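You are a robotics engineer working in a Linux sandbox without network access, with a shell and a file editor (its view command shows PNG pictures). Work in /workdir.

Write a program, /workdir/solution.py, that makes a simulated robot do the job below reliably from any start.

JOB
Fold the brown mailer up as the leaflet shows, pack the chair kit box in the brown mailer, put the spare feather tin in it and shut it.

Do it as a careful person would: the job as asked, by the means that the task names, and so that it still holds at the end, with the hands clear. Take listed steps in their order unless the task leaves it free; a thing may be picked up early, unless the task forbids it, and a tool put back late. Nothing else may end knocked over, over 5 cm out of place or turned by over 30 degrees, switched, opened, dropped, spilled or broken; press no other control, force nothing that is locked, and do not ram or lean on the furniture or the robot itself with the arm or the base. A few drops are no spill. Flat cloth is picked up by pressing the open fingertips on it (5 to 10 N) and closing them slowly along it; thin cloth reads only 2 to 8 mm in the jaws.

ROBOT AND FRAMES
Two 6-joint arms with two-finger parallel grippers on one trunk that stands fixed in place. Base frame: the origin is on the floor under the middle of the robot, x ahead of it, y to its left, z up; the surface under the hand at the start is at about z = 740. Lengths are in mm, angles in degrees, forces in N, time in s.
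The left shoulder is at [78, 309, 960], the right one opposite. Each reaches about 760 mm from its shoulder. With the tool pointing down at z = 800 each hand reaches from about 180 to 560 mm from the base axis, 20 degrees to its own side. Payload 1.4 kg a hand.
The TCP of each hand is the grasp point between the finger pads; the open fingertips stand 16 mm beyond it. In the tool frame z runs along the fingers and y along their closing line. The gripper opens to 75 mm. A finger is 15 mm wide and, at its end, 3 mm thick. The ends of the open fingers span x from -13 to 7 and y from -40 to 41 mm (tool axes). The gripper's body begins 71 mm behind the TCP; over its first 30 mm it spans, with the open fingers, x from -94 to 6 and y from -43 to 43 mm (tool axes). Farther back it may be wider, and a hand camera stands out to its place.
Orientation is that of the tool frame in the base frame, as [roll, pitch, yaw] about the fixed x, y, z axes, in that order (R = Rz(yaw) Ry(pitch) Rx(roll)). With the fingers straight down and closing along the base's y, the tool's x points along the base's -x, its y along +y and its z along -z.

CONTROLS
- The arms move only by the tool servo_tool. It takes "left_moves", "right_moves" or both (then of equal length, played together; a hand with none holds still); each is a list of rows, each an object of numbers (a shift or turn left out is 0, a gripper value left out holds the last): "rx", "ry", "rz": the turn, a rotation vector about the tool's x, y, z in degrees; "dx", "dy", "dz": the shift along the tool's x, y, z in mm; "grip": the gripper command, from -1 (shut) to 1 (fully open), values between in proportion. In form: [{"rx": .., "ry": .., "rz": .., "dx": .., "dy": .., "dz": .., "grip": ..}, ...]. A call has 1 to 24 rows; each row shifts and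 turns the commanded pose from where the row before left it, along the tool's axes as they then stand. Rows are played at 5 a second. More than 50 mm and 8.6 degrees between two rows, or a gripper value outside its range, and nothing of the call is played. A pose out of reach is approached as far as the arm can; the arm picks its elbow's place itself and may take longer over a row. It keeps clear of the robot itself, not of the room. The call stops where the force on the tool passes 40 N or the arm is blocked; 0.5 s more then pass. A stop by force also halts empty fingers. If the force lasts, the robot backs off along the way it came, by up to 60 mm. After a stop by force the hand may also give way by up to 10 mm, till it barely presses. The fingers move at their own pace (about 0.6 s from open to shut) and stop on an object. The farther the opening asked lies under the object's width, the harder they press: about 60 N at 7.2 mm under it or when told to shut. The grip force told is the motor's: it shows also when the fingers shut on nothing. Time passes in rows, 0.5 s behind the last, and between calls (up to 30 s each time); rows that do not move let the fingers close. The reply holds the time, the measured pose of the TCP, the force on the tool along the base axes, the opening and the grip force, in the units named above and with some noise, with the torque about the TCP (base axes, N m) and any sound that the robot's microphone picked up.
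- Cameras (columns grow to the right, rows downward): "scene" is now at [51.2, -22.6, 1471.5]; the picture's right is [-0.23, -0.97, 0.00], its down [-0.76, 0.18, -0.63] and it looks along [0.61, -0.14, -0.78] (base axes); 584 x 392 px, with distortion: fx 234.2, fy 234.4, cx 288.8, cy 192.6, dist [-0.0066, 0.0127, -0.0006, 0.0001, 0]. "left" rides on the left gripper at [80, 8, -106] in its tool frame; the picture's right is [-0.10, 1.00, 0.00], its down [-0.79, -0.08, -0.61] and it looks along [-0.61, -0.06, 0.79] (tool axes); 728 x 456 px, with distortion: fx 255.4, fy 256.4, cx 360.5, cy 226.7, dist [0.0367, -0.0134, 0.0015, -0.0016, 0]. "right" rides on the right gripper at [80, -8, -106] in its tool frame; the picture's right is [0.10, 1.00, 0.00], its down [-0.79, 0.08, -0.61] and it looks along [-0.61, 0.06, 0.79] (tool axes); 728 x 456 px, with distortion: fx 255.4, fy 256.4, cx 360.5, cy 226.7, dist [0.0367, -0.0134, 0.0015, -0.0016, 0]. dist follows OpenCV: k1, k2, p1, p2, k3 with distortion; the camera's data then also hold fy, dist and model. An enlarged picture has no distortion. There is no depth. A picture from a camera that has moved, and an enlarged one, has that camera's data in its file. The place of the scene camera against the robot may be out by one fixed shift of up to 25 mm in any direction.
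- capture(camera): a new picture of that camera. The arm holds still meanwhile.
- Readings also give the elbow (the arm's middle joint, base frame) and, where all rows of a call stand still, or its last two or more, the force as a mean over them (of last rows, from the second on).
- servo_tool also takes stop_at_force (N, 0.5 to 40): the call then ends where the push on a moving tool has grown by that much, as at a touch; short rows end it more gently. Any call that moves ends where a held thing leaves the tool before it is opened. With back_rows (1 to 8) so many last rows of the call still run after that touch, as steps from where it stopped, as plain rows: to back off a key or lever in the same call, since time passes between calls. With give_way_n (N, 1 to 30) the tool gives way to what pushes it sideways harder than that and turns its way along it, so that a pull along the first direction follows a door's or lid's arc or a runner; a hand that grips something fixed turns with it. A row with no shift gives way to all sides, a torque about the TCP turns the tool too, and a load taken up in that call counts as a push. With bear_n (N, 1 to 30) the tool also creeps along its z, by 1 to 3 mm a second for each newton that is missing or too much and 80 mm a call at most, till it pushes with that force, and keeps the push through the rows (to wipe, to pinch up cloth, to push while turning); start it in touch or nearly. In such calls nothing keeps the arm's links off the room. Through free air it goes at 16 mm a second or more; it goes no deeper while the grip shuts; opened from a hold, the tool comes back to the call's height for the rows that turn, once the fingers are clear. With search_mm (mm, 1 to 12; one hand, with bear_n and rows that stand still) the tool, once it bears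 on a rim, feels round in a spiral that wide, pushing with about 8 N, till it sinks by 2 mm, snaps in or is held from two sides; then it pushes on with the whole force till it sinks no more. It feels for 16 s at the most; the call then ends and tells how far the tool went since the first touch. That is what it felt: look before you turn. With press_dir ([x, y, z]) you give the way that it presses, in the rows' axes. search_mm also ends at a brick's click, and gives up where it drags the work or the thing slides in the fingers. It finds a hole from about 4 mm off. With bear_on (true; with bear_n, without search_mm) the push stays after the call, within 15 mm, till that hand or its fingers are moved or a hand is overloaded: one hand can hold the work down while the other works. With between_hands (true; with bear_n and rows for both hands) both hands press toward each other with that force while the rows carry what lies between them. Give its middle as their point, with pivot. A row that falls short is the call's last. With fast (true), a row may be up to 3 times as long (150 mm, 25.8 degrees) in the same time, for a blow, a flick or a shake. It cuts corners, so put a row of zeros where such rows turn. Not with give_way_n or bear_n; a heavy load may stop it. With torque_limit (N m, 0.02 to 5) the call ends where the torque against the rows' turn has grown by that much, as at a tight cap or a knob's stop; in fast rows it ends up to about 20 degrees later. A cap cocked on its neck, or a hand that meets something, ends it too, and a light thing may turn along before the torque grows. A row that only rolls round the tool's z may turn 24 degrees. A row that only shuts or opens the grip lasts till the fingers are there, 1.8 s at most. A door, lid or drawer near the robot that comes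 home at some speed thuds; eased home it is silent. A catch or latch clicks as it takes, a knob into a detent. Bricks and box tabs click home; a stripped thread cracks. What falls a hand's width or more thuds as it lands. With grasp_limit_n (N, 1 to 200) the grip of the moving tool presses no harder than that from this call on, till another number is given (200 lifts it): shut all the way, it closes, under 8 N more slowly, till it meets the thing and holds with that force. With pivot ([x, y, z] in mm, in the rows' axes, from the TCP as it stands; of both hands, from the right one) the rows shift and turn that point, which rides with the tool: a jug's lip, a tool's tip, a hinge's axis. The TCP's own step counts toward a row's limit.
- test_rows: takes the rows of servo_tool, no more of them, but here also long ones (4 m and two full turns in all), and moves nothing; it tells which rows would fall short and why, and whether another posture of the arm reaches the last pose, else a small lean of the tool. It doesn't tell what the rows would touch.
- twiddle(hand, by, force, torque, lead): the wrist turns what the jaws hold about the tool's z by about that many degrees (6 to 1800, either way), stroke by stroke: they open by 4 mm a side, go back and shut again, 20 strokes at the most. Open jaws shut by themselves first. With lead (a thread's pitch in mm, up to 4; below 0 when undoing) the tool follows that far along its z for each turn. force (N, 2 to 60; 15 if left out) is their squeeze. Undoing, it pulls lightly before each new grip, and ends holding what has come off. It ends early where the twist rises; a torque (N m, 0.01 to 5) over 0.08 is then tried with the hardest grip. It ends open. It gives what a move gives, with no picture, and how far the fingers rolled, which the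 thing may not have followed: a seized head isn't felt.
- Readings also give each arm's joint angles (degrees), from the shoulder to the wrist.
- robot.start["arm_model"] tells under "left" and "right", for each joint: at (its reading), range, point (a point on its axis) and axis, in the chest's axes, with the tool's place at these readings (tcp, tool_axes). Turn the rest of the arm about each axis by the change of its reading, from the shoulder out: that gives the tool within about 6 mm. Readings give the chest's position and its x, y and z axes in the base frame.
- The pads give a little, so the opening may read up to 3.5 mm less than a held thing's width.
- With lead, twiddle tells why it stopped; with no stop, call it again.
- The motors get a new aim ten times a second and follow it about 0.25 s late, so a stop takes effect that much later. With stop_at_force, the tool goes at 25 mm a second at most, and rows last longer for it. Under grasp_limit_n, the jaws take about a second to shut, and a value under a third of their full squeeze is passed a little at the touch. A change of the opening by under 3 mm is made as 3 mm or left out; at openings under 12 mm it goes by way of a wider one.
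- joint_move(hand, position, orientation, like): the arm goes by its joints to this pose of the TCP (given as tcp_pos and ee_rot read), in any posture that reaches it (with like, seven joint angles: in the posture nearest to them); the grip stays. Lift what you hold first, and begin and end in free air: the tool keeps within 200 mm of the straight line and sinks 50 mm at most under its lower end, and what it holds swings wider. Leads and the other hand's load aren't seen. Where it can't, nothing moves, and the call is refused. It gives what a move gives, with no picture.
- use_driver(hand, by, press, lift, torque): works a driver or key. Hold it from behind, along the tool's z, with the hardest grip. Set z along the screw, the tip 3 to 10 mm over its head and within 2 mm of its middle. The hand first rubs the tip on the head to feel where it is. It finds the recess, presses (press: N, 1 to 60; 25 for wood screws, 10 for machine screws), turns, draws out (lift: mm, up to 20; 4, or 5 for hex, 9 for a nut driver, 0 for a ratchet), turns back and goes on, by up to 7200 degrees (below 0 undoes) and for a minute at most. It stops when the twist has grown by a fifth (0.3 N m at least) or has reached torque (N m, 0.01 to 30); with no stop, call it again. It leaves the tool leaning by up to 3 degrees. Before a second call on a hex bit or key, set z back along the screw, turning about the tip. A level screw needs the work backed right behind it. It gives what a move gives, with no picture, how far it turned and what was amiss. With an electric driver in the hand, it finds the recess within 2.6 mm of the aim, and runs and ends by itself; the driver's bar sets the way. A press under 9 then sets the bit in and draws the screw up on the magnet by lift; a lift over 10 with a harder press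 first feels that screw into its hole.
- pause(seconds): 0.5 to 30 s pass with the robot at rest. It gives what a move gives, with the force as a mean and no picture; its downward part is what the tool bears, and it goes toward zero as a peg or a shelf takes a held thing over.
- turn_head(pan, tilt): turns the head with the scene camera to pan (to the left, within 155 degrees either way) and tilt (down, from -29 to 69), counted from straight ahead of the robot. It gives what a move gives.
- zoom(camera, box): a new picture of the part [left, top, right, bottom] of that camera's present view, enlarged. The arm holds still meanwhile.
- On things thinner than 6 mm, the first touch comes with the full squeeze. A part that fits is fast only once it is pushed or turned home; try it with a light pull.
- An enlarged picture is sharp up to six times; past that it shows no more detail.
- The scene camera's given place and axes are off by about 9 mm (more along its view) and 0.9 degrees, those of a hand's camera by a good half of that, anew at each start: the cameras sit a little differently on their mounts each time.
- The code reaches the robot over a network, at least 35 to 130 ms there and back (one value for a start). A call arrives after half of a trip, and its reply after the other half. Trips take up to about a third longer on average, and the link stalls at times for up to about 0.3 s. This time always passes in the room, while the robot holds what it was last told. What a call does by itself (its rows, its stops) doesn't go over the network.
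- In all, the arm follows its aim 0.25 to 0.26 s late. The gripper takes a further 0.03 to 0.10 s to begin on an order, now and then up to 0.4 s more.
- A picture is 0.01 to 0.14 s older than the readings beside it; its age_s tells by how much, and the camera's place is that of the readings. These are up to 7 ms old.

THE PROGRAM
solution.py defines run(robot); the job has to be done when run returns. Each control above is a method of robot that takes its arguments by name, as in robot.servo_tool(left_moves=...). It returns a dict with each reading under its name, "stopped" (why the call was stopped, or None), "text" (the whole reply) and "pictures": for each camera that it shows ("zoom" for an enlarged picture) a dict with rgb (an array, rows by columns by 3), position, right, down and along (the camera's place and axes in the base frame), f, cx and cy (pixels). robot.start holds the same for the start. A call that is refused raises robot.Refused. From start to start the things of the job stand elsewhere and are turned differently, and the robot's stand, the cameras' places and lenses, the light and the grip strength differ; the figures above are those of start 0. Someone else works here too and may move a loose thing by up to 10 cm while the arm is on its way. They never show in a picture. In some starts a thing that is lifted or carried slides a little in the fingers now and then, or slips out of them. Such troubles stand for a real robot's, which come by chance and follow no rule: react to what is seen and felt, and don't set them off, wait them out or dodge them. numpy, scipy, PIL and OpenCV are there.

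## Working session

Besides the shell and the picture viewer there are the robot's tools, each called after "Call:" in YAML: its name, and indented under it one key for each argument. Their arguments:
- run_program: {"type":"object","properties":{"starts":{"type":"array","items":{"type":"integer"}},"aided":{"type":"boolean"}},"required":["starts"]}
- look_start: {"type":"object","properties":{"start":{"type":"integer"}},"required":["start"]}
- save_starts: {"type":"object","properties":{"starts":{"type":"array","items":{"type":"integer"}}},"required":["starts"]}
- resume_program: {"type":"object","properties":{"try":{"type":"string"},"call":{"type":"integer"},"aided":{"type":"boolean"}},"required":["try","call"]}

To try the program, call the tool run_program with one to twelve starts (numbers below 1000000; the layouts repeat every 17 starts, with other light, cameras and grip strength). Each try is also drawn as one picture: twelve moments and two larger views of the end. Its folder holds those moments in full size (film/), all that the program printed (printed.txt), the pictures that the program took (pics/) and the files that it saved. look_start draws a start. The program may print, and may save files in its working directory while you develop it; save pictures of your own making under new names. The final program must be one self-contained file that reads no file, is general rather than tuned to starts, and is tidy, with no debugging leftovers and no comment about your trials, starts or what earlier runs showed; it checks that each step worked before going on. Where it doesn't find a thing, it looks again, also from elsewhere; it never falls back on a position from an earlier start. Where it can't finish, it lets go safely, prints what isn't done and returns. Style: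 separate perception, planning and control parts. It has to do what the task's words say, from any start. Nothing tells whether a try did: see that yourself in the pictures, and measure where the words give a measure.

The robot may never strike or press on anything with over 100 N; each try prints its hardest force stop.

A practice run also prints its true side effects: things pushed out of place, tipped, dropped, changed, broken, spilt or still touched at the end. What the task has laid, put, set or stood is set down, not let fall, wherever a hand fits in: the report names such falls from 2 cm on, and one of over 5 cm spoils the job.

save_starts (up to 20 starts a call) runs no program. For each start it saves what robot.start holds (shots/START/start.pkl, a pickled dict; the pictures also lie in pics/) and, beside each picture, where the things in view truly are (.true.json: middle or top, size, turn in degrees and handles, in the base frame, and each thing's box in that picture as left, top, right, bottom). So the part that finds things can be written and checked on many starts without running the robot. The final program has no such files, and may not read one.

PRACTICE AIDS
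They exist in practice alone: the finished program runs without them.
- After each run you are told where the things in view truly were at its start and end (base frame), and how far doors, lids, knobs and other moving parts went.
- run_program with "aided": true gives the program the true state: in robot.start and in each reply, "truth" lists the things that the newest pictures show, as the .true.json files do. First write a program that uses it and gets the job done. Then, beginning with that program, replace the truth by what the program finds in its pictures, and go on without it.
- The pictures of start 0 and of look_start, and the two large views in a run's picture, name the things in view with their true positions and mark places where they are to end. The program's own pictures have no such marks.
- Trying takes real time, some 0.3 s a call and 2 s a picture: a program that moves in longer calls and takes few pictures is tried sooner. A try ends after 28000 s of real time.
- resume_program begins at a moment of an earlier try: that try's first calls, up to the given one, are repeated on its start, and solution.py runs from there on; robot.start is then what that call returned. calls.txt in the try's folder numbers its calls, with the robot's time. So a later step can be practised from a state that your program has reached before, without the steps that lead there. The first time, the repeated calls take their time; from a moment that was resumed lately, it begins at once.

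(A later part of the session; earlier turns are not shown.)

```bash
cd /workdir; cat src/a_model.py src/b_see.py
```

```text
"""Folds a die-cut mailer, packs the kit box and the tin in it and shuts it.

The file has five parts: models, perception, planning, control and the job itself.
Lengths are in mm, angles in degrees and forces in N. A pose is a pair (point, rotation matrix).
The mailer's frame lies under the middle of its base: u (x) runs towards the lid, v (y) to the left.
"""
import re
from collections import Counter, namedtuple
from contextlib import suppress
from functools import partial
from itertools import product

import cv2
import numpy as np
from scipy import ndimage
from scipy.optimize import least_squares
from scipy.spatial import ConvexHull, cKDTree
from scipy.spatial.transform import Rotation

# ======================================================================================
# Models: geometry, the arms and the mailer
# ======================================================================================

X, Y, Z = np.eye(3)
WORLD = np.zeros(3), np.eye(3)
TABLE_Z = 740.0
SIDE = {'left': 1, 'right': -1}
OTHER = {'left': 'right', 'right': 'left'}


class Trouble(Exception):
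    """A step could not be done as planned."""


def vec(*a):
    return np.array(a, float)


def sind(a):
    return np.sin(np.radians(a))


def cosd(a):
    return np.cos(np.radians(a))


def norm(v):
    return np.linalg.norm(v, axis=-1)


def wrap(a, period=360):
    return (a + period / 2) % period - period / 2


def rot(axis, deg):
    """Rotation about a unit axis; deg may be an array."""
    K = np.array([[0, -axis[2], axis[1]], [axis[2], 0, -axis[0]], [-axis[1], axis[0], 0]], float)
    a = np.radians(deg)[..., None, None]
    return np.eye(3) + np.sin(a) * K + (1 - np.cos(a)) * (K @ K)


def from_rvec(v):
    return Rotation.from_rotvec(np.radians(v)).as_matrix()


def rvec(R):
    return np.degrees(Rotation.from_matrix(R).as_rotvec())


def turn(R, v):
    return (R @ np.asarray(v)[..., None])[..., 0]


def tr(R):
    return np.swapaxes(R, -1, -2)


def chain(a, b):
    return a[0] + turn(a[1], b[0]), a[1] @ b[1]


def inverse(a):
    return -turn(tr(a[1]), a[0]), tr(a[1])


def apply(pose, points):
    return points @ tr(pose[1]) + pose[0][..., None, :]


def on_table(spot):
    """The pose of a spot (x, y, yaw) on the table, or of an array of them."""
    spot = np.asarray(spot, float)
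    return spot * [1, 1, 0] + TABLE_Z * Z, rot(Z, spot[..., 2])


def apart(a, b):
    """How far spots are from each other, a degree counting as three millimetres."""
    return norm((a - b) * [1, 1, 3])


def mesh(*axes):
    return np.stack(np.meshgrid(*axes, indexing='ij'), -1).reshape(-1, len(axes)).astype(float)


def between(a, b, t):
    return a[0] + (b[0] - a[0]) * t, a[1] @ from_rvec(rvec(a[1].T @ b[1]) * t)


def steps_needed(a, b, step, degrees):
    return max(1, int(np.ceil(max(norm(b[0] - a[0]) / step, norm(rvec(a[1].T @ b[1])) / degrees))))


def box_gap(points, half):
    """Signed distance from a box about the origin."""
    d = np.abs(points) - half
    return norm(np.maximum(d, 0)) + np.minimum(d.max(-1), 0)


def tool(azimuth, tilt, roll=0):
    """Fingers pointing down and leaning by tilt towards the azimuth; at roll 0 the camera trails."""
    return rot(Z, azimuth) @ rot(Y, 180 - tilt) @ rot(Z, roll)


# ---------------------------------------------------------------- arms

TIP = vec(0.5, 0, 16)
JOINT_RANGE = np.array([[-148, 173], [-88, 118], [26, 168], [-88, 88], [2, 178], [-118, 118]], float)
JOINT_STIFFNESS = vec(85, 70, 75, 18, 19, 20)
FLANGE = vec(44, 0, 166.3)
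TOOL_AXES = np.array([[0, 0, 1], [0, 1, 0], [-1, 0, 0]], float)
UPPER_ARM, FOREARM = 264, np.hypot(245, 60)
Posture = namedtuple('Posture', 'p R joints axes')


def shoulder(hand):
    return vec(60, 300 * SIDE[hand], 960)


def forward(hand, q):
    """The tool's pose and the joints' places and axes; q may be an array of joint vectors."""
    s = SIDE[hand]
    R1 = rot(Z, -s * q[..., 0])
    R2, R3 = R1 @ rot(Y, q[..., 1]), R1 @ rot(Y, q[..., 1] + q[..., 2] - 90)
    R4 = R3 @ rot(Y, q[..., 3])
    R5 = R4 @ rot(Z, s * (q[..., 4] - 90))
    R = R5 @ rot(X, -s * q[..., 5]) @ TOOL_AXES
    p2 = shoulder(hand) + R1 @ [20, 0, 0]
    p3 = p2 + R2 @ [0, 0, UPPER_ARM]
    p4 = p3 + R3 @ [245, 0, 60]
    p5 = p4 + R4 @ [74, 0, 0]
    pitch = R1[..., 1]
    return Posture(p5 + R @ FLANGE, R, np.stack([p2 - R1 @ [20, 0, 0], p2, p3, p4, p5, p5], -2),
                   np.stack([-s * R1[..., 2], pitch, pitch, pitch, s * R4[..., 2], -s * R5[..., 0]], -2))


def solve(hand, pose):
    """Joint angles for a pose; beyond reach the arm is stretched, which JOINT_RANGE rules out."""
    s, (p, R) = SIDE[hand], pose
    w = p - R @ FLANGE - shoulder(hand)
    pan = np.degrees(np.arctan2(w[..., 1], w[..., 0]))
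    z = turn(rot(Z, -pan), R[..., 2])
    yaw = np.degrees(np.arcsin(np.clip(z[..., 1], -1, 1)))
    dip = np.degrees(np.arctan2(-z[..., 2], z[..., 0]))
    out, up = np.hypot(w[..., 0], w[..., 1]) - 20 - 74 * cosd(dip), w[..., 2] + 74 * sind(dip)
    d = np.hypot(out, up)
    inner = np.degrees(np.arccos(np.clip((UPPER_ARM ** 2 + FOREARM ** 2 - d * d) / (2 * UPPER_ARM * FOREARM), -1, 1)))
    lift = np.degrees(np.arccos(np.clip((UPPER_ARM ** 2 + d * d - FOREARM ** 2) / (2 * UPPER_ARM * d), -1, 1)))
    q2 = np.degrees(np.arctan2(out, up)) - lift
    q3 = 180 - inner + np.degrees(np.arctan2(60, 245))
    roll = tr(rot(Z, pan) @ rot(Y, dip) @ rot(Z, yaw)) @ R @ TOOL_AXES.T
    q6 = -s * np.degrees(np.arctan2(roll[..., 2, 1], roll[..., 1, 1]))
    return np.stack([-s * pan, q2, q3, wrap(dip - q2 - q3 + 90), 90 + s * yaw, q6], -1)


def joint_margin(q):
    return np.minimum(q - JOINT_RANGE[:, 0], JOINT_RANGE[:, 1] - q).min(-1)


def levers(posture, point):
    """How a point of the tool moves with each joint, in metres per radian."""
    return np.cross(posture.axes, point[..., None, :] - posture.joints) / 1000


def gravity_torque(posture):
    J, torque = posture.joints, 0
    links = [(1.47, (J[..., 1, :] + J[..., 2, :]) / 2), (0.98, (J[..., 2, :] + J[..., 3, :]) / 2),
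             (0.47, (J[..., 3, :] + J[..., 4, :]) / 2), (0.4, J[..., 4, :]), (0.7, posture.p + posture.R @ [-40, 0, -85])]
    for last, (mass, centre) in enumerate(links, 1):
        torque = torque - 9.81 * mass * levers(posture, centre)[..., 2] * (np.arange(6) <= last)
    return torque


def pressing(hand, q, contact, force):
    """The joint aim at which the soft arm, held at q, pushes with that force at the tool's point."""
    posture = forward(hand, q)
    return q + np.degrees(turn(levers(posture, posture.p + posture.R @ contact), force) / JOINT_STIFFNESS)


class Calibration:
    """Where a hand and its camera truly are at given joint readings."""
    # Joint offsets, sag per N m, play, the camera's mount (shift, turn) and the arm's base (shift, turn).
    USUAL = np.array([[0] * 6, [0, .06, .06, .4, .3, .05], [0] * 6, [0] * 6, [0] * 6], float)
    SPREAD = np.array([[1, 1, 1, 2.5, 2.5, 2.5], [.01, .05, .05, .3, .3, .3], [.01, .15, .15, .3, .3, .3],
                       [4, 4, 4, .5, .5, .5], [25, 25, 25, 1.2, 1.2, 1.2]], float)
    MIDDLE = vec(350, -100, TABLE_Z)

    def __init__(self, hand, values=USUAL):
        self.hand, self.values, self.fitted = hand, values, values is not self.USUAL
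        R = from_rvec(values[4, 3:])
        self.base = self.MIDDLE - R @ self.MIDDLE + values[4, :3], R

    def posture(self, q):
        g = gravity_torque(forward(self.hand, q))
        raw = forward(self.hand, q + self.values[0] + self.values[1] * g + self.values[2] * np.tanh(g / .05))
        return Posture(*chain(self.base, raw[:2]), apply(self.base, raw.joints), raw.axes @ self.base[1].T)

    def joints_for(self, pose):
        """The joint readings at which the tool truly is at this pose."""
        goal = solve(self.hand, chain(inverse(self.base), pose))
        q = goal - self.values[0]
        for _ in range(2):
            g = gravity_torque(forward(self.hand, q))
            q = goal - self.values[0] - self.values[1] * g - self.values[2] * np.tanh(g / .05)
        return q

    def camera(self, q, mount):
        """The hand camera's pose, given its nominal pose in the tool frame."""
        return chain(self.posture(q)[:2], (mount[0] + self.values[3, :3], from_rvec(self.values[3, 3:]) @ mount[1]))


def skin(corners, step):
    """Points spread over the convex hull of the corners."""
    corners, points = np.array(corners, float), []
    for a, b, c in corners[ConvexHull(corners).simplices]:
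        n = int(max(norm(b - a), norm(c - a), norm(c - b)) / step) + 1
        i, j = np.mgrid[:n + 1, :n + 1]
        points.append(a + np.outer(i[i + j <= n] / n, b - a) + np.outer(j[i + j <= n] / n, c - a))
    points = np.vstack([corners] + points)
    return np.vstack([corners, points[np.unique(np.round(points / step), axis=0, return_index=True)[1]]])


# Cross sections of a finger: z, the x of its back, its thickness.
FINGER_SECTIONS = [(16, -5, 2.5), (-11, -26, 7), (-32, -46, 15), (-43, -66, 19), (-49, -93, 22), (-65, -93, 25)]
FINGER_CORNERS = np.array([[(x, y, z) for x in (back, 6) for y in (0, thick)] for z, back, thick in FINGER_SECTIONS], float)
BODY_CORNERS = np.array([(x, y, z) for x in (-94, 6) for y in (-43, 43) for z in (-65, -101)], float)
SKINS = {True: (np.vstack([skin(FINGER_CORNERS[i:i + 2].reshape(-1, 3), step) for i, step in enumerate((6, 8, 12, 14, 14))]),
                skin(BODY_CORNERS, 14)),
         False: (FINGER_CORNERS[[0, 1, 2, 4]].reshape(-1, 3), skin(BODY_CORNERS, 45))}
LINK_RADII = np.r_[[9] * 5, 21, [35] * 3, [39] * 3, [36] * 3, [38] * 8]
ARM_BALLS = 17


def link_balls(hand, posture):
    """Centres of the balls that stand for the camera, the wrist and the forearm."""
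    def line(a, b, n):
        return np.moveaxis(np.linspace(a, b, n), 0, -2)
    elbow, wrist, hub = (posture.joints[..., i, :] for i in (2, 3, 4))
    pitch, motor, z = posture.axes[..., 3, :], posture.axes[..., 4, :] * SIDE[hand], posture.R[..., 2]
    camera = apply(posture, np.linspace([0, 0, -121], [86, 8 * SIDE[hand], -121], 6))
    return np.concatenate([camera, line(hub + 35 * motor, hub + 80 * motor, 3), line(wrist - 18 * pitch, wrist + 18 * pitch, 3),
                           line(hub - 10 * z, hub + 60 * z, 3), line(wrist, elbow, 8)], -2)


def arm_shape(hand, posture, width, fine=False):
    """Points and radii that cover the hand and the forearm."""
    finger, body = SKINS[fine]
    finger = finger + Y * width / 2
    points = apply(posture, np.vstack([finger, finger * [1, -1, 1], body]))
    return np.concatenate([points, link_balls(hand, posture)], -2), np.r_[np.zeros(points.shape[-2]), LINK_RADII]


def trunk_gap(hand, q, width):
    """How far a joint aim stays from the zone that the robot keeps free around its own body."""
    points, radii = arm_shape(hand, forward(hand, q), width)
    points, radii = points[..., :-8, :], np.maximum(radii[:-8] - 6, 0)
    plate = box_gap(points - [0, 0, 824], [162, 431, 32])
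    column = np.hypot(np.hypot(points[..., 0] - 35, np.abs(points[..., 1]) - 300),
                      np.maximum(np.abs(points[..., 2] - 921) - 71, 0)) - 80
    return (np.minimum(plate, column) - radii).min(-1) - 4


# ---------------------------------------------------------------- the mailer

CARD = 3.0
WALL = 65.0
Panel = namedtuple('Panel', 'outline parent hinge axis')


def mirrored(half):
    return half + [(u, -v) for u, v in half[::-1]]


def cut_panels():
    """The panels of the flat blank. Those of the two sides are named (part, +1) and (part, -1)."""
    def strip(u, v0, v1):
        return [(-u, v0), (u, v0), (u, v1), (-u, v1)]
    panels = {
        'base': Panel(strip(51.5, -103.3, 103.3), None, None, None),
        'front': Panel(mirrored([(-116.4, 100), (-51.5, 100)]), 'base', vec(-51.5, 0, 1.5), Y),
        'back': Panel(mirrored([(51.5, 100), (116.5, 100)]), 'base', vec(51.5, 0, 1.5), -Y),
        'lid': Panel(mirrored([(116.5, 92.3), (216.3, 92.3)]), 'back', vec(116.5, 0, 1.5), -Y),
        'tuck': Panel(mirrored([(216.3, 87.2), (251.8, 87.2), (260.8, 85.4), (268.5, 80.4), (273.5, 72.8), (275.3, 63.9)]),
                      'lid', vec(216.3, 0, 1.5), -Y)}
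    ear = [(54.9, 100), (114.5, 100), (113, 121.7), (98.3, 146.8), (59.1, 146.8), (54.9, 141)]
    inner = [(-48.5, 175.2), (48.5, 175.2), (45.7, 237.2), (10, 237.2), (8.2, 240.5), (-8.2, 240.5), (-10, 237.2), (-45.7, 237.2)]
    wing = [(120.4, 92.3), (120.4, 100), (124.7, 110.6), (130.4, 119.5), (137.6, 128.1), (147.8, 137.4), (161.7, 147.7),
            (190.1, 147.7), (209.4, 92.3)]
    for s in (1, -1):
        for name, outline, parent, hinge in (
                ('front ear', [(-u, v) for u, v in ear], 'front', 100), ('back ear', ear, 'back', 100),
                ('outer', strip(52.8, 103.3, 168.4), 'base', 103.3), ('top', strip(48.5, 168.4, 175.2), ('outer', s), 168.4),
                ('inner', inner, ('top', s), 175.2), ('wing', wing, 'lid', 92.3)):
            panels[name, s] = Panel([(u, s * v) for u, v in outline], parent, vec(0, s * hinge, 1.5), s * X)
    return panels


def outline_distances(outline):
    """Distance from a panel's outline on a 1 mm grid over the blank, zero inside."""
    outside = np.ones((600, 520), np.uint8)
    cv2.fillPoly(outside, [np.round((np.array(outline) + [180, 300]) * 16).astype(np.int32)], 0, shift=4)
    return ndimage.distance_transform_edt(outside).astype(np.float32)


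PANELS = cut_panels()
PANEL_DISTANCE = np.array([outline_distances(panel.outline) for panel in PANELS.values()])
HALF_OUTLINE = [(-105.7, 0), (-107.1, 5.4), (-111, 9.4), (-116.4, 10.9), (-116.4, 100), (-114.5, 100), (-113, 121.7),
                (-98.3, 146.8), (-59.1, 146.8), (-52.8, 146.8), (-52.8, 168.4), (-48.5, 168.4), (-45.7, 237.2), (-10, 237.2),
                (-8.2, 240.5), (8.2, 240.5), (10, 237.2), (45.7, 237.2), (48.5, 168.4), (52.8, 168.4), (52.8, 146.8),
                (59.1, 146.8), (98.3, 146.8), (113, 121.7), (114.5, 100)] \
    + PANELS['wing', 1].outline[1:] + [(216.3, 92.3)] + PANELS['tuck'].outline[:6]
BLANK_OUTLINE = np.array(mirrored(HALF_OUTLINE)[:-1])
KIT_SIZE, TIN_SIZE = vec(105, 46, 22), vec(45, 45, 19)


def locked_side(s):
    """The hinge angles that a finished side wall holds fast."""
    return {'front': 90, 'back': 90, ('front ear', s): 90, ('back ear', s): 90, ('outer', s): 90, ('top', s): 82, ('inner', s): 97}


def is_locked(angles, s):
    return angles.get(('outer', s), 0) > 82 and angles.get(('top', s), 0) + angles.get(('inner', s), 0) > 160


def springy(angles, reach):
    """The hinges that a touch may have moved, each with this reach."""
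    if angles.get('back', 0) < 3:
        return {'front': reach}
    open_sides = [s for s in (1, -1) if not is_locked(angles, s)]
    names = [('wing', 1), ('wing', -1), *product(('front ear', 'back ear'), open_sides)] + ['front', 'back'] * (len(open_sides) == 2)
    creased = angles.get('tuck', 0) > 10 or abs(angles.get('lid', 0)) > 8
    return {'back': 2.5, **dict.fromkeys(names, reach), **dict.fromkeys(('lid', 'tuck'), reach if creased else reach / 5)}
< truncated lines 352-517 >
... a fraction of a pixel."""
    offsets, k = np.arange(-reach - 4, reach + 4.01, 0.5), 6
    lines = pixels[:, None] + across[:, None] * offsets[:, None]
    red, light = sample(view.redness, lines), sample(view.light, lines)
    share = red / (light + 0.05)
    plausible = (share[:, :-2 * k] > 0.25) & (np.abs(share[:, 2 * k:]) < 0.18) & (light[:, 2 * k:] > 0.5 * light[:, :-2 * k])
    step = np.nan_to_num(plausible * (red[:, k - 2:-k - 2] - red[:, k + 2:2 - k]) / (light[:, :-2 * k] + 0.05))
    line, at = np.arange(len(pixels)), np.argmax(step * (1 - 0.5 * np.abs(offsets[k:-k]) / (reach + 1)), 1)
    profile = red[line[:, None], at[:, None] + np.arange(2 * k + 1)]
    covered = np.clip((profile - profile[:, -1:]) / (profile[:, :1] - profile[:, -1:] + 1e-6), 0, 1).sum(1)
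    found = offsets[at] + 0.5 * (covered - 0.5)
    return (step[line, at] > 0.08) & np.isfinite(found), np.nan_to_num(found)


def nudged(pose, change):
    return pose[0] + change[:3], from_rvec(change[3:]) @ pose[1]


def camera_from_blank(view, spot):
    """The camera's pose given the blank's spot, and the weights of its six values (mm and degrees)."""
    points, normals = apply(on_table(spot), BLANK_EDGE[0] + CARD * Z), BLANK_EDGE[1] @ rot(Z, spot[2]).T
    pose = view.pose
    for reach in (18, 10, 6, 4, 3):
        pixels = view.project(points, pose)
        along = view.project(points + np.cross(Z, normals), pose) - pixels
        across = np.c_[-along[:, 1], along[:, 0]] / (norm(along)[:, None] + 1e-9)
        good, found = card_edges(view, pixels, across, reach)
        if good.sum() < 50:
            raise Trouble('too little of the blank is in view')
        seen = pixels + across * found[:, None]

        def misfit(change):
            return np.r_[((view.project(points[good], nudged(pose, change)) - seen[good]) * across[good]).sum(1),
                         change * 0.005 * reach]
        fit = least_squares(misfit, np.zeros(6), loss='cauchy', f_scale=max(0.5, reach / 6))
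        pose = nudged(pose, fit.x)
    if np.median(np.abs(fit.fun)) > 0.5:
        raise Trouble('the outline does not fit the picture')
    covariance = np.linalg.inv(fit.jac.T @ fit.jac) * 0.8 ** 2 + np.diag([0.35] * 3 + [0.1] * 3) ** 2
    return pose, np.linalg.cholesky(np.linalg.inv(covariance)).T


Sighting = namedtuple('Sighting', 'q mount pose weights')


def fit_calibration(hand, sightings):
    """The calibration that explains where the hand's camera was seen to be, and the misfit of each sighting."""
    q, mount = np.array([s.q for s in sightings]), sightings[0].mount
    p, R = (np.array([s.pose[i] for s in sightings]) for i in (0, 1))
    weights = np.array([s.weights for s in sightings])

    def model(x):
        return Calibration(hand, Calibration.USUAL + x.reshape(5, 6) * Calibration.SPREAD)

    def misfit(x):
        seen = model(x).camera(q, mount)
        return np.r_[turn(weights, np.c_[seen[0] - p, rvec(seen[1] @ tr(R))]).ravel(), x]
    fit = least_squares(misfit, least_squares(misfit, np.zeros(30)).x, loss='soft_l1', f_scale=2)
    return model(fit.x), np.sqrt(np.mean(fit.fun[:-30].reshape(-1, 6) ** 2, 1))


# ---------------------------------------------------------------- the leaflet, the table and the goods

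TABLE_SIZE = vec(540, 1100)
LEAFLET_UP = vec(sind(30), 0, cosd(30))


def leaflet_pattern():
    """Points on and around the leaflet, from the middle of its foot, and whether they are light or dark."""
    def printed(ups, lefts):
        return [up * LEAFLET_UP + left * Y for up in ups for left in lefts]
    light = printed([7, 95, 181, 266], np.arange(-200, 201, 25)) + printed(np.arange(20, 290, 20), [-204, -65, 68, 202]) \
        + printed([285], np.arange(-200, -40, 20))
    dark = printed([45, 60, 130, 150, 218, 236], [-148, -134, -120, -14, 0, 14, 120, 134, 148]) \
        + printed([24, 70], np.arange(-190, -75, 14)) + printed([32, 46, 60], [-192, -78]) \
        + [vec(-8, left, 0) for left in np.arange(-200, 201, 20)]
    return np.array(light + dark), np.r_[np.full(len(light), 1 / len(light)), np.full(len(dark), -1 / len(dark))]


def spot_leaflet(view):
    points, weights = leaflet_pattern()
    layer, best = np.log(cv2.GaussianBlur(view.light, (0, 0), 0.8)), vec(520, 250, 0)
    for reach, step in (((200, 230, 16), (8, 8, 4)), ((10, 10, 4), (2, 2, 1))):
        spots = best + mesh(*(np.arange(-r, r + 1, s) for r, s in zip(reach, step)))
        values = view.read(layer, apply(on_table(spots), points))
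        fit = np.nan_to_num((values @ weights) / (values.std(1) + 0.05))
        best = spots[fit.argmax()]
    return best, fit.max()


def spot_table(view, blank, leaflet):
    """The table top's corner that is nearest and farthest to the right; the table stands square to the robot."""
    xs, ys = np.arange(0, 1000, 5.), np.arange(-1000, 800, 5.)
    points = grid(xs, ys, TABLE_Z)
    grey = np.nan_to_num(np.sign(np.minimum(0.2 - np.abs(view.read(view.brown, points)), view.read(view.light, points) - 0.4)))
    behind = apply(inverse(on_table(leaflet)), points)
    grey[(behind[..., 0] > 0) & (behind[..., 1] > -230) | (points[..., 0] < 210)] = 0
    grey[card_gap(stacked(panel_poses({})), apply(inverse(on_table(blank)), points.reshape(-1, 3))).reshape(grey.shape) < 10] = 0
    fit = cv2.matchTemplate(grey.astype(np.float32), np.ones((TABLE_SIZE // 5).astype(int), np.float32), cv2.TM_CCORR)
    i, j = np.unravel_index(fit.argmax(), fit.shape)
    return vec(xs[i], ys[j])


SIZES = {'kit': KIT_SIZE, 'tin': TIN_SIZE}
LABELS = {'kit': edge_samples(mirrored([(-49, 19.5), (49, 19.5)]), 11),
          'tin': edge_samples([(20.5 * cosd(a), 20.5 * sind(a)) for a in range(0, 360, 18)], 11)}


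def spot_good(view, name, area, floor=0.0, ignore=None):
    """The spot of the kit box or the tin within an area (two corners), by the cream label on its top, and how well it fits."""
    (points, normals), yaws = LABELS[name], np.arange(-90, 90, 5) if name == 'kit' else np.zeros(1)
    for cell, gap in ((2.5, 3.5), (0.5, 1.5)):
        n, best = int(62 / cell), (-np.inf, None)
        xs, ys = (np.arange(low - n * cell, high + n * cell, cell) for low, high in zip(*area))
        places = grid(xs, ys, TABLE_Z + floor + SIZES[name][2])
        plan = np.where(ignore(places) if ignore else False, np.nan, view.read(view.pale, places))
        windows = np.lib.stride_tricks.sliding_window_view(plan, (len(xs) - 2 * n, len(ys) - 2 * n))
        for yaw in yaws:
            inner, outer = (np.round((points + k * normals) @ rot(Z, yaw).T / cell).astype(int).T + n for k in (-gap, gap))
            contrast = np.nan_to_num(windows[inner[0], inner[1]] - windows[outer[0], outer[1]])
            fit = np.sort(np.tanh(contrast / 0.4), 0)[:len(points) * 2 // 3].mean(0)
            i, j = np.unravel_index(fit.argmax(), fit.shape)
            if fit[i, j] > best[0]:
                best = fit[i, j], vec(xs[n + i], ys[n + j], yaw)
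        fit, spot = best
        area, yaws = (spot[:2] - 5, spot[:2] + 5), spot[2] + (np.arange(-5, 6) if name == 'kit' else np.zeros(1))
    return spot, fit


# ---------------------------------------------------------------- the mailer while it is folded

def card_samples():
    """Points on the rim of both faces of every panel: panel, place, outward normal and the crease they lie on."""
    names, rows = list(PANELS), []
    for index, (name, panel) in enumerate(PANELS.items()):
        for point, normal in zip(*edge_samples(panel.outline, 8, 5)):
            crease = -1
            for other, part in PANELS.items():
                if part.parent and name in (other, part.parent) and abs((point - part.hinge) @ np.cross(part.axis, Z)) < 0.2:
                    crease = names.index(other)
            rows += [(index, point + depth * Z, normal, crease) for depth in (0, CARD)]
    return [np.array(column) for column in zip(*rows)]


CARD_SAMPLES = card_samples()
DIRECTIONS = 12


class Evidence:
    """What one picture says for or against a guess at the mailer's place and hinge angles."""

    def __init__(self, view, arms):
        self.view = view
        height, width = view.light.shape
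        clear = np.ones((height, width), np.float32)
        for points, radii in arms:
            depths = (points - view.pose[0]) @ view.pose[1][:, 2]
            for pixel, depth, radius in zip(view.project(points), depths, radii):
                if depth > 45:
                    cv2.circle(clear, (int(pixel[0]), int(pixel[1])), int((radius + 9) * view.picture['f'] / depth), 0, -1)
        self.clear = clear
        self.table = np.clip(1.5 - 3 * view.brown, 0, 1) * np.clip(view.light * 5 - 1.5, 0, 1)
        self.card = np.clip(3 * view.brown - 1, 0, 1)
        layers = cv2.GaussianBlur(np.dstack([np.log(view.light), 0.3 * view.brown]), (0, 0), 0.8)
        dy, dx = np.gradient(layers, axis=(0, 1))
        pixels, ridges = np.float32(np.mgrid[:height, :width][::-1].transpose(1, 2, 0)), []
        for angle in np.arange(DIRECTIONS) * 180 / DIRECTIONS:
            c, s = np.float32(cosd(angle)), np.float32(sind(angle))
            across, along = norm(dx * c + dy * s), norm(dy * c - dx * s)
            beside = [cv2.remap(across, pixels + np.float32([k * c, k * s]), None, cv2.INTER_LINEAR) for k in (-1, 1)]
            ridges.append((across >= np.maximum(*beside)) * (along < 0.5 * across) * across ** 2 / (across ** 2 + 0.025 ** 2))
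        self.ridges = {blur: np.array([np.minimum(cv2.GaussianBlur(r, (0, 0), blur) * 2.5 * blur, 1) for r in ridges])
                       for blur in (2.5, 1.1)}

    def rim(self, spot, angles):
        """The rim samples in the mailer's frame for a batch of guesses, and how each should look."""
        panel, local, outward, crease = CARD_SAMPLES
        count = max([np.size(a) for a in angles.values()] + [1])
        poses = panel_poses({name: np.broadcast_to(angles.get(name, 0), count) for name in PANELS})
        p = np.stack([np.broadcast_to(pose[0], (count, 3)) for pose in poses.values()], 1).astype(np.float32)
        R = np.stack([np.broadcast_to(pose[1], (count, 3, 3)) for pose in poses.values()], 1).astype(np.float32)
        eye = apply(inverse(on_table(spot)), self.view.pose[0][None])[0].astype(np.float32)
        points, out = p[:, panel] + turn(R[:, panel], np.float32(local)), turn(R[:, panel], np.float32(outward))
        face = R[..., 2][:, panel] * np.float32(np.sign(local[:, 2:] - CARD / 2))
        face_seen, cut_seen = ((eye - points) * face).sum(-1) > 0, ((eye - points) * out).sum(-1) > 0
        bend = np.stack([np.broadcast_to(np.abs(angles.get(name, 0)), count) for name in PANELS], 1)[:, crease]
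        weight = (face_seen | cut_seen) * np.where(crease < 0, 1, np.clip(bend / 40 - 0.4, 0, 1))
        own_eye = turn(tr(R), eye - p)[:, :, None]
        ray = (points[:, None] - p[:, :, None]) @ R - own_eye
        t = (CARD / 2 - own_eye[..., 2]) / (ray[..., 2] + 1e-6)
        miss = beside_outline(own_eye[..., :2] + t[..., None] * ray[..., :2])
        other = np.arange(len(PANELS))[:, None] != panel
        weight = weight * ~(other & (miss < 0.5) & (t > 0) & (t < 1)).any(1)
        backed = (other & (miss < 3.5) & (t > 0)).any(1) | (crease >= 0) & face_seen
        rim = face_seen != cut_seen
        return points, np.cross(face, out), np.where(face_seen[..., None], out, face), weight, rim, backed

    def support(self, place, samples, blur):
        """How well the picture bears out these samples with the mailer at that pose, and the most that it could."""
        points, tangent, away, weight, rim, backed = samples
        pixels, along, outward = (self.view.project(apply(place, points + d)) for d in (0, tangent, away))
        along = along - pixels
        length = norm(along) + 1e-6
        across = np.stack([-along[..., 1], along[..., 0]], -1) / length[..., None]
        across = across * np.sign(((outward - pixels) * across).sum(-1))[..., None]
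        direction = np.round(np.arctan2(across[..., 1], across[..., 0]) * DIRECTIONS / np.pi).astype(int) % DIRECTIONS
        ridges, height = self.ridges[blur], len(self.clear)
        edge = sample(ridges.reshape(-1, ridges.shape[2]), pixels + direction[..., None] * [0, height])
        inside, outside = (pixels + k * (blur + 1.4) * across for k in (-1, 1))
        table_out = sample(self.table, outside)
        score = np.where(rim, 1, 0.4) * (edge - 0.3) - sample(self.table, inside) \
            + np.where(rim & ~backed, table_out * sample(self.card, inside) - 0.6 * sample(self.card, outside), -0.5 * table_out * ~rim)
        weight = weight * sample(self.clear, pixels) * np.minimum(length / np.median(length), 1)
        return np.nansum(score * weight, -1), np.nansum((np.where(rim, 0.7, 0.28) + (rim & ~backed)) * weight, -1)


Track = namedtuple('Track', 'score fit spot angles')


def track_mailer(picture, spot, angles, loose, slack):
    """Refines the mailer's spot (within slack: mm, degrees) and the loose hinges (name: degrees either way)."""
    first_spot, first, angles = spot, dict(angles), dict(angles)

    def slide(reach, step, blur):
        spots = spot + mesh(*(np.arange(-np.ceil(r / s), np.ceil(r / s) + 1) * s for r, s in zip(reach, step)))
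        samples = picture.rim(spot, angles)
        keep = np.flatnonzero(samples[3][0] > 0)[::min(1 + len(spots) // 700, 6)]
        samples = [a[0, keep] for a in samples]
        score = np.concatenate([picture.support(on_table(part), samples, blur)[0] for part in np.array_split(spots, 1 + len(spots) // 500)])
        return spots[np.argmax(score - (((spots - first_spot) / [slack[0], slack[0], slack[1]]) ** 2).sum(1))]

    def swing(mix, offsets, blur):
        guesses = {name: angles.get(name, 0) + mix.get(name, 0) * offsets for name in PANELS}
        score = picture.support(on_table(spot), picture.rim(spot, guesses), blur)[0]
        best = np.argmax(score - 3 * sum(((guesses[name] - first.get(name, 0)) / loose[name]) ** 2 for name in mix))
        angles.update({name: guesses[name][best] for name in mix})

    mixes = [{name: 1} for name in PANELS if name in loose]
    mixes += [{parent: 1, child: ratio} for parent, child, ratio in (('back', 'lid', -1.4), ('back', 'lid', -1), ('lid', 'tuck', -1))
              if parent in loose and child in loose]
    coarse = max(3, slack[0] / 12)
    spot = slide((slack[0], slack[0], slack[1]), (coarse, coarse, coarse / 2), 2.5)
    for blur, share in ((2.5, 1), (2.5, 0.5), (1.1, 0), (1.1, 0)):
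        for mix in mixes:
            name = next(iter(mix))
            step = {'back': 0.4, 'lid': 0.5}.get(name, 1) * blur * len(mix)
            n = max(4, int(loose[name] * share / step))
            swing(mix, np.arange(-n, n + 1) * step, blur)
        spot = slide(vec(2, 2, 1) * (blur - 0.3), vec(1, 1, 0.4) * (blur - 0.3), blur)
    (score,), (most,) = picture.support(on_table(spot), picture.rim(spot, angles), 1.1)
    return Track(score, score / (most + 20), spot, angles)
```

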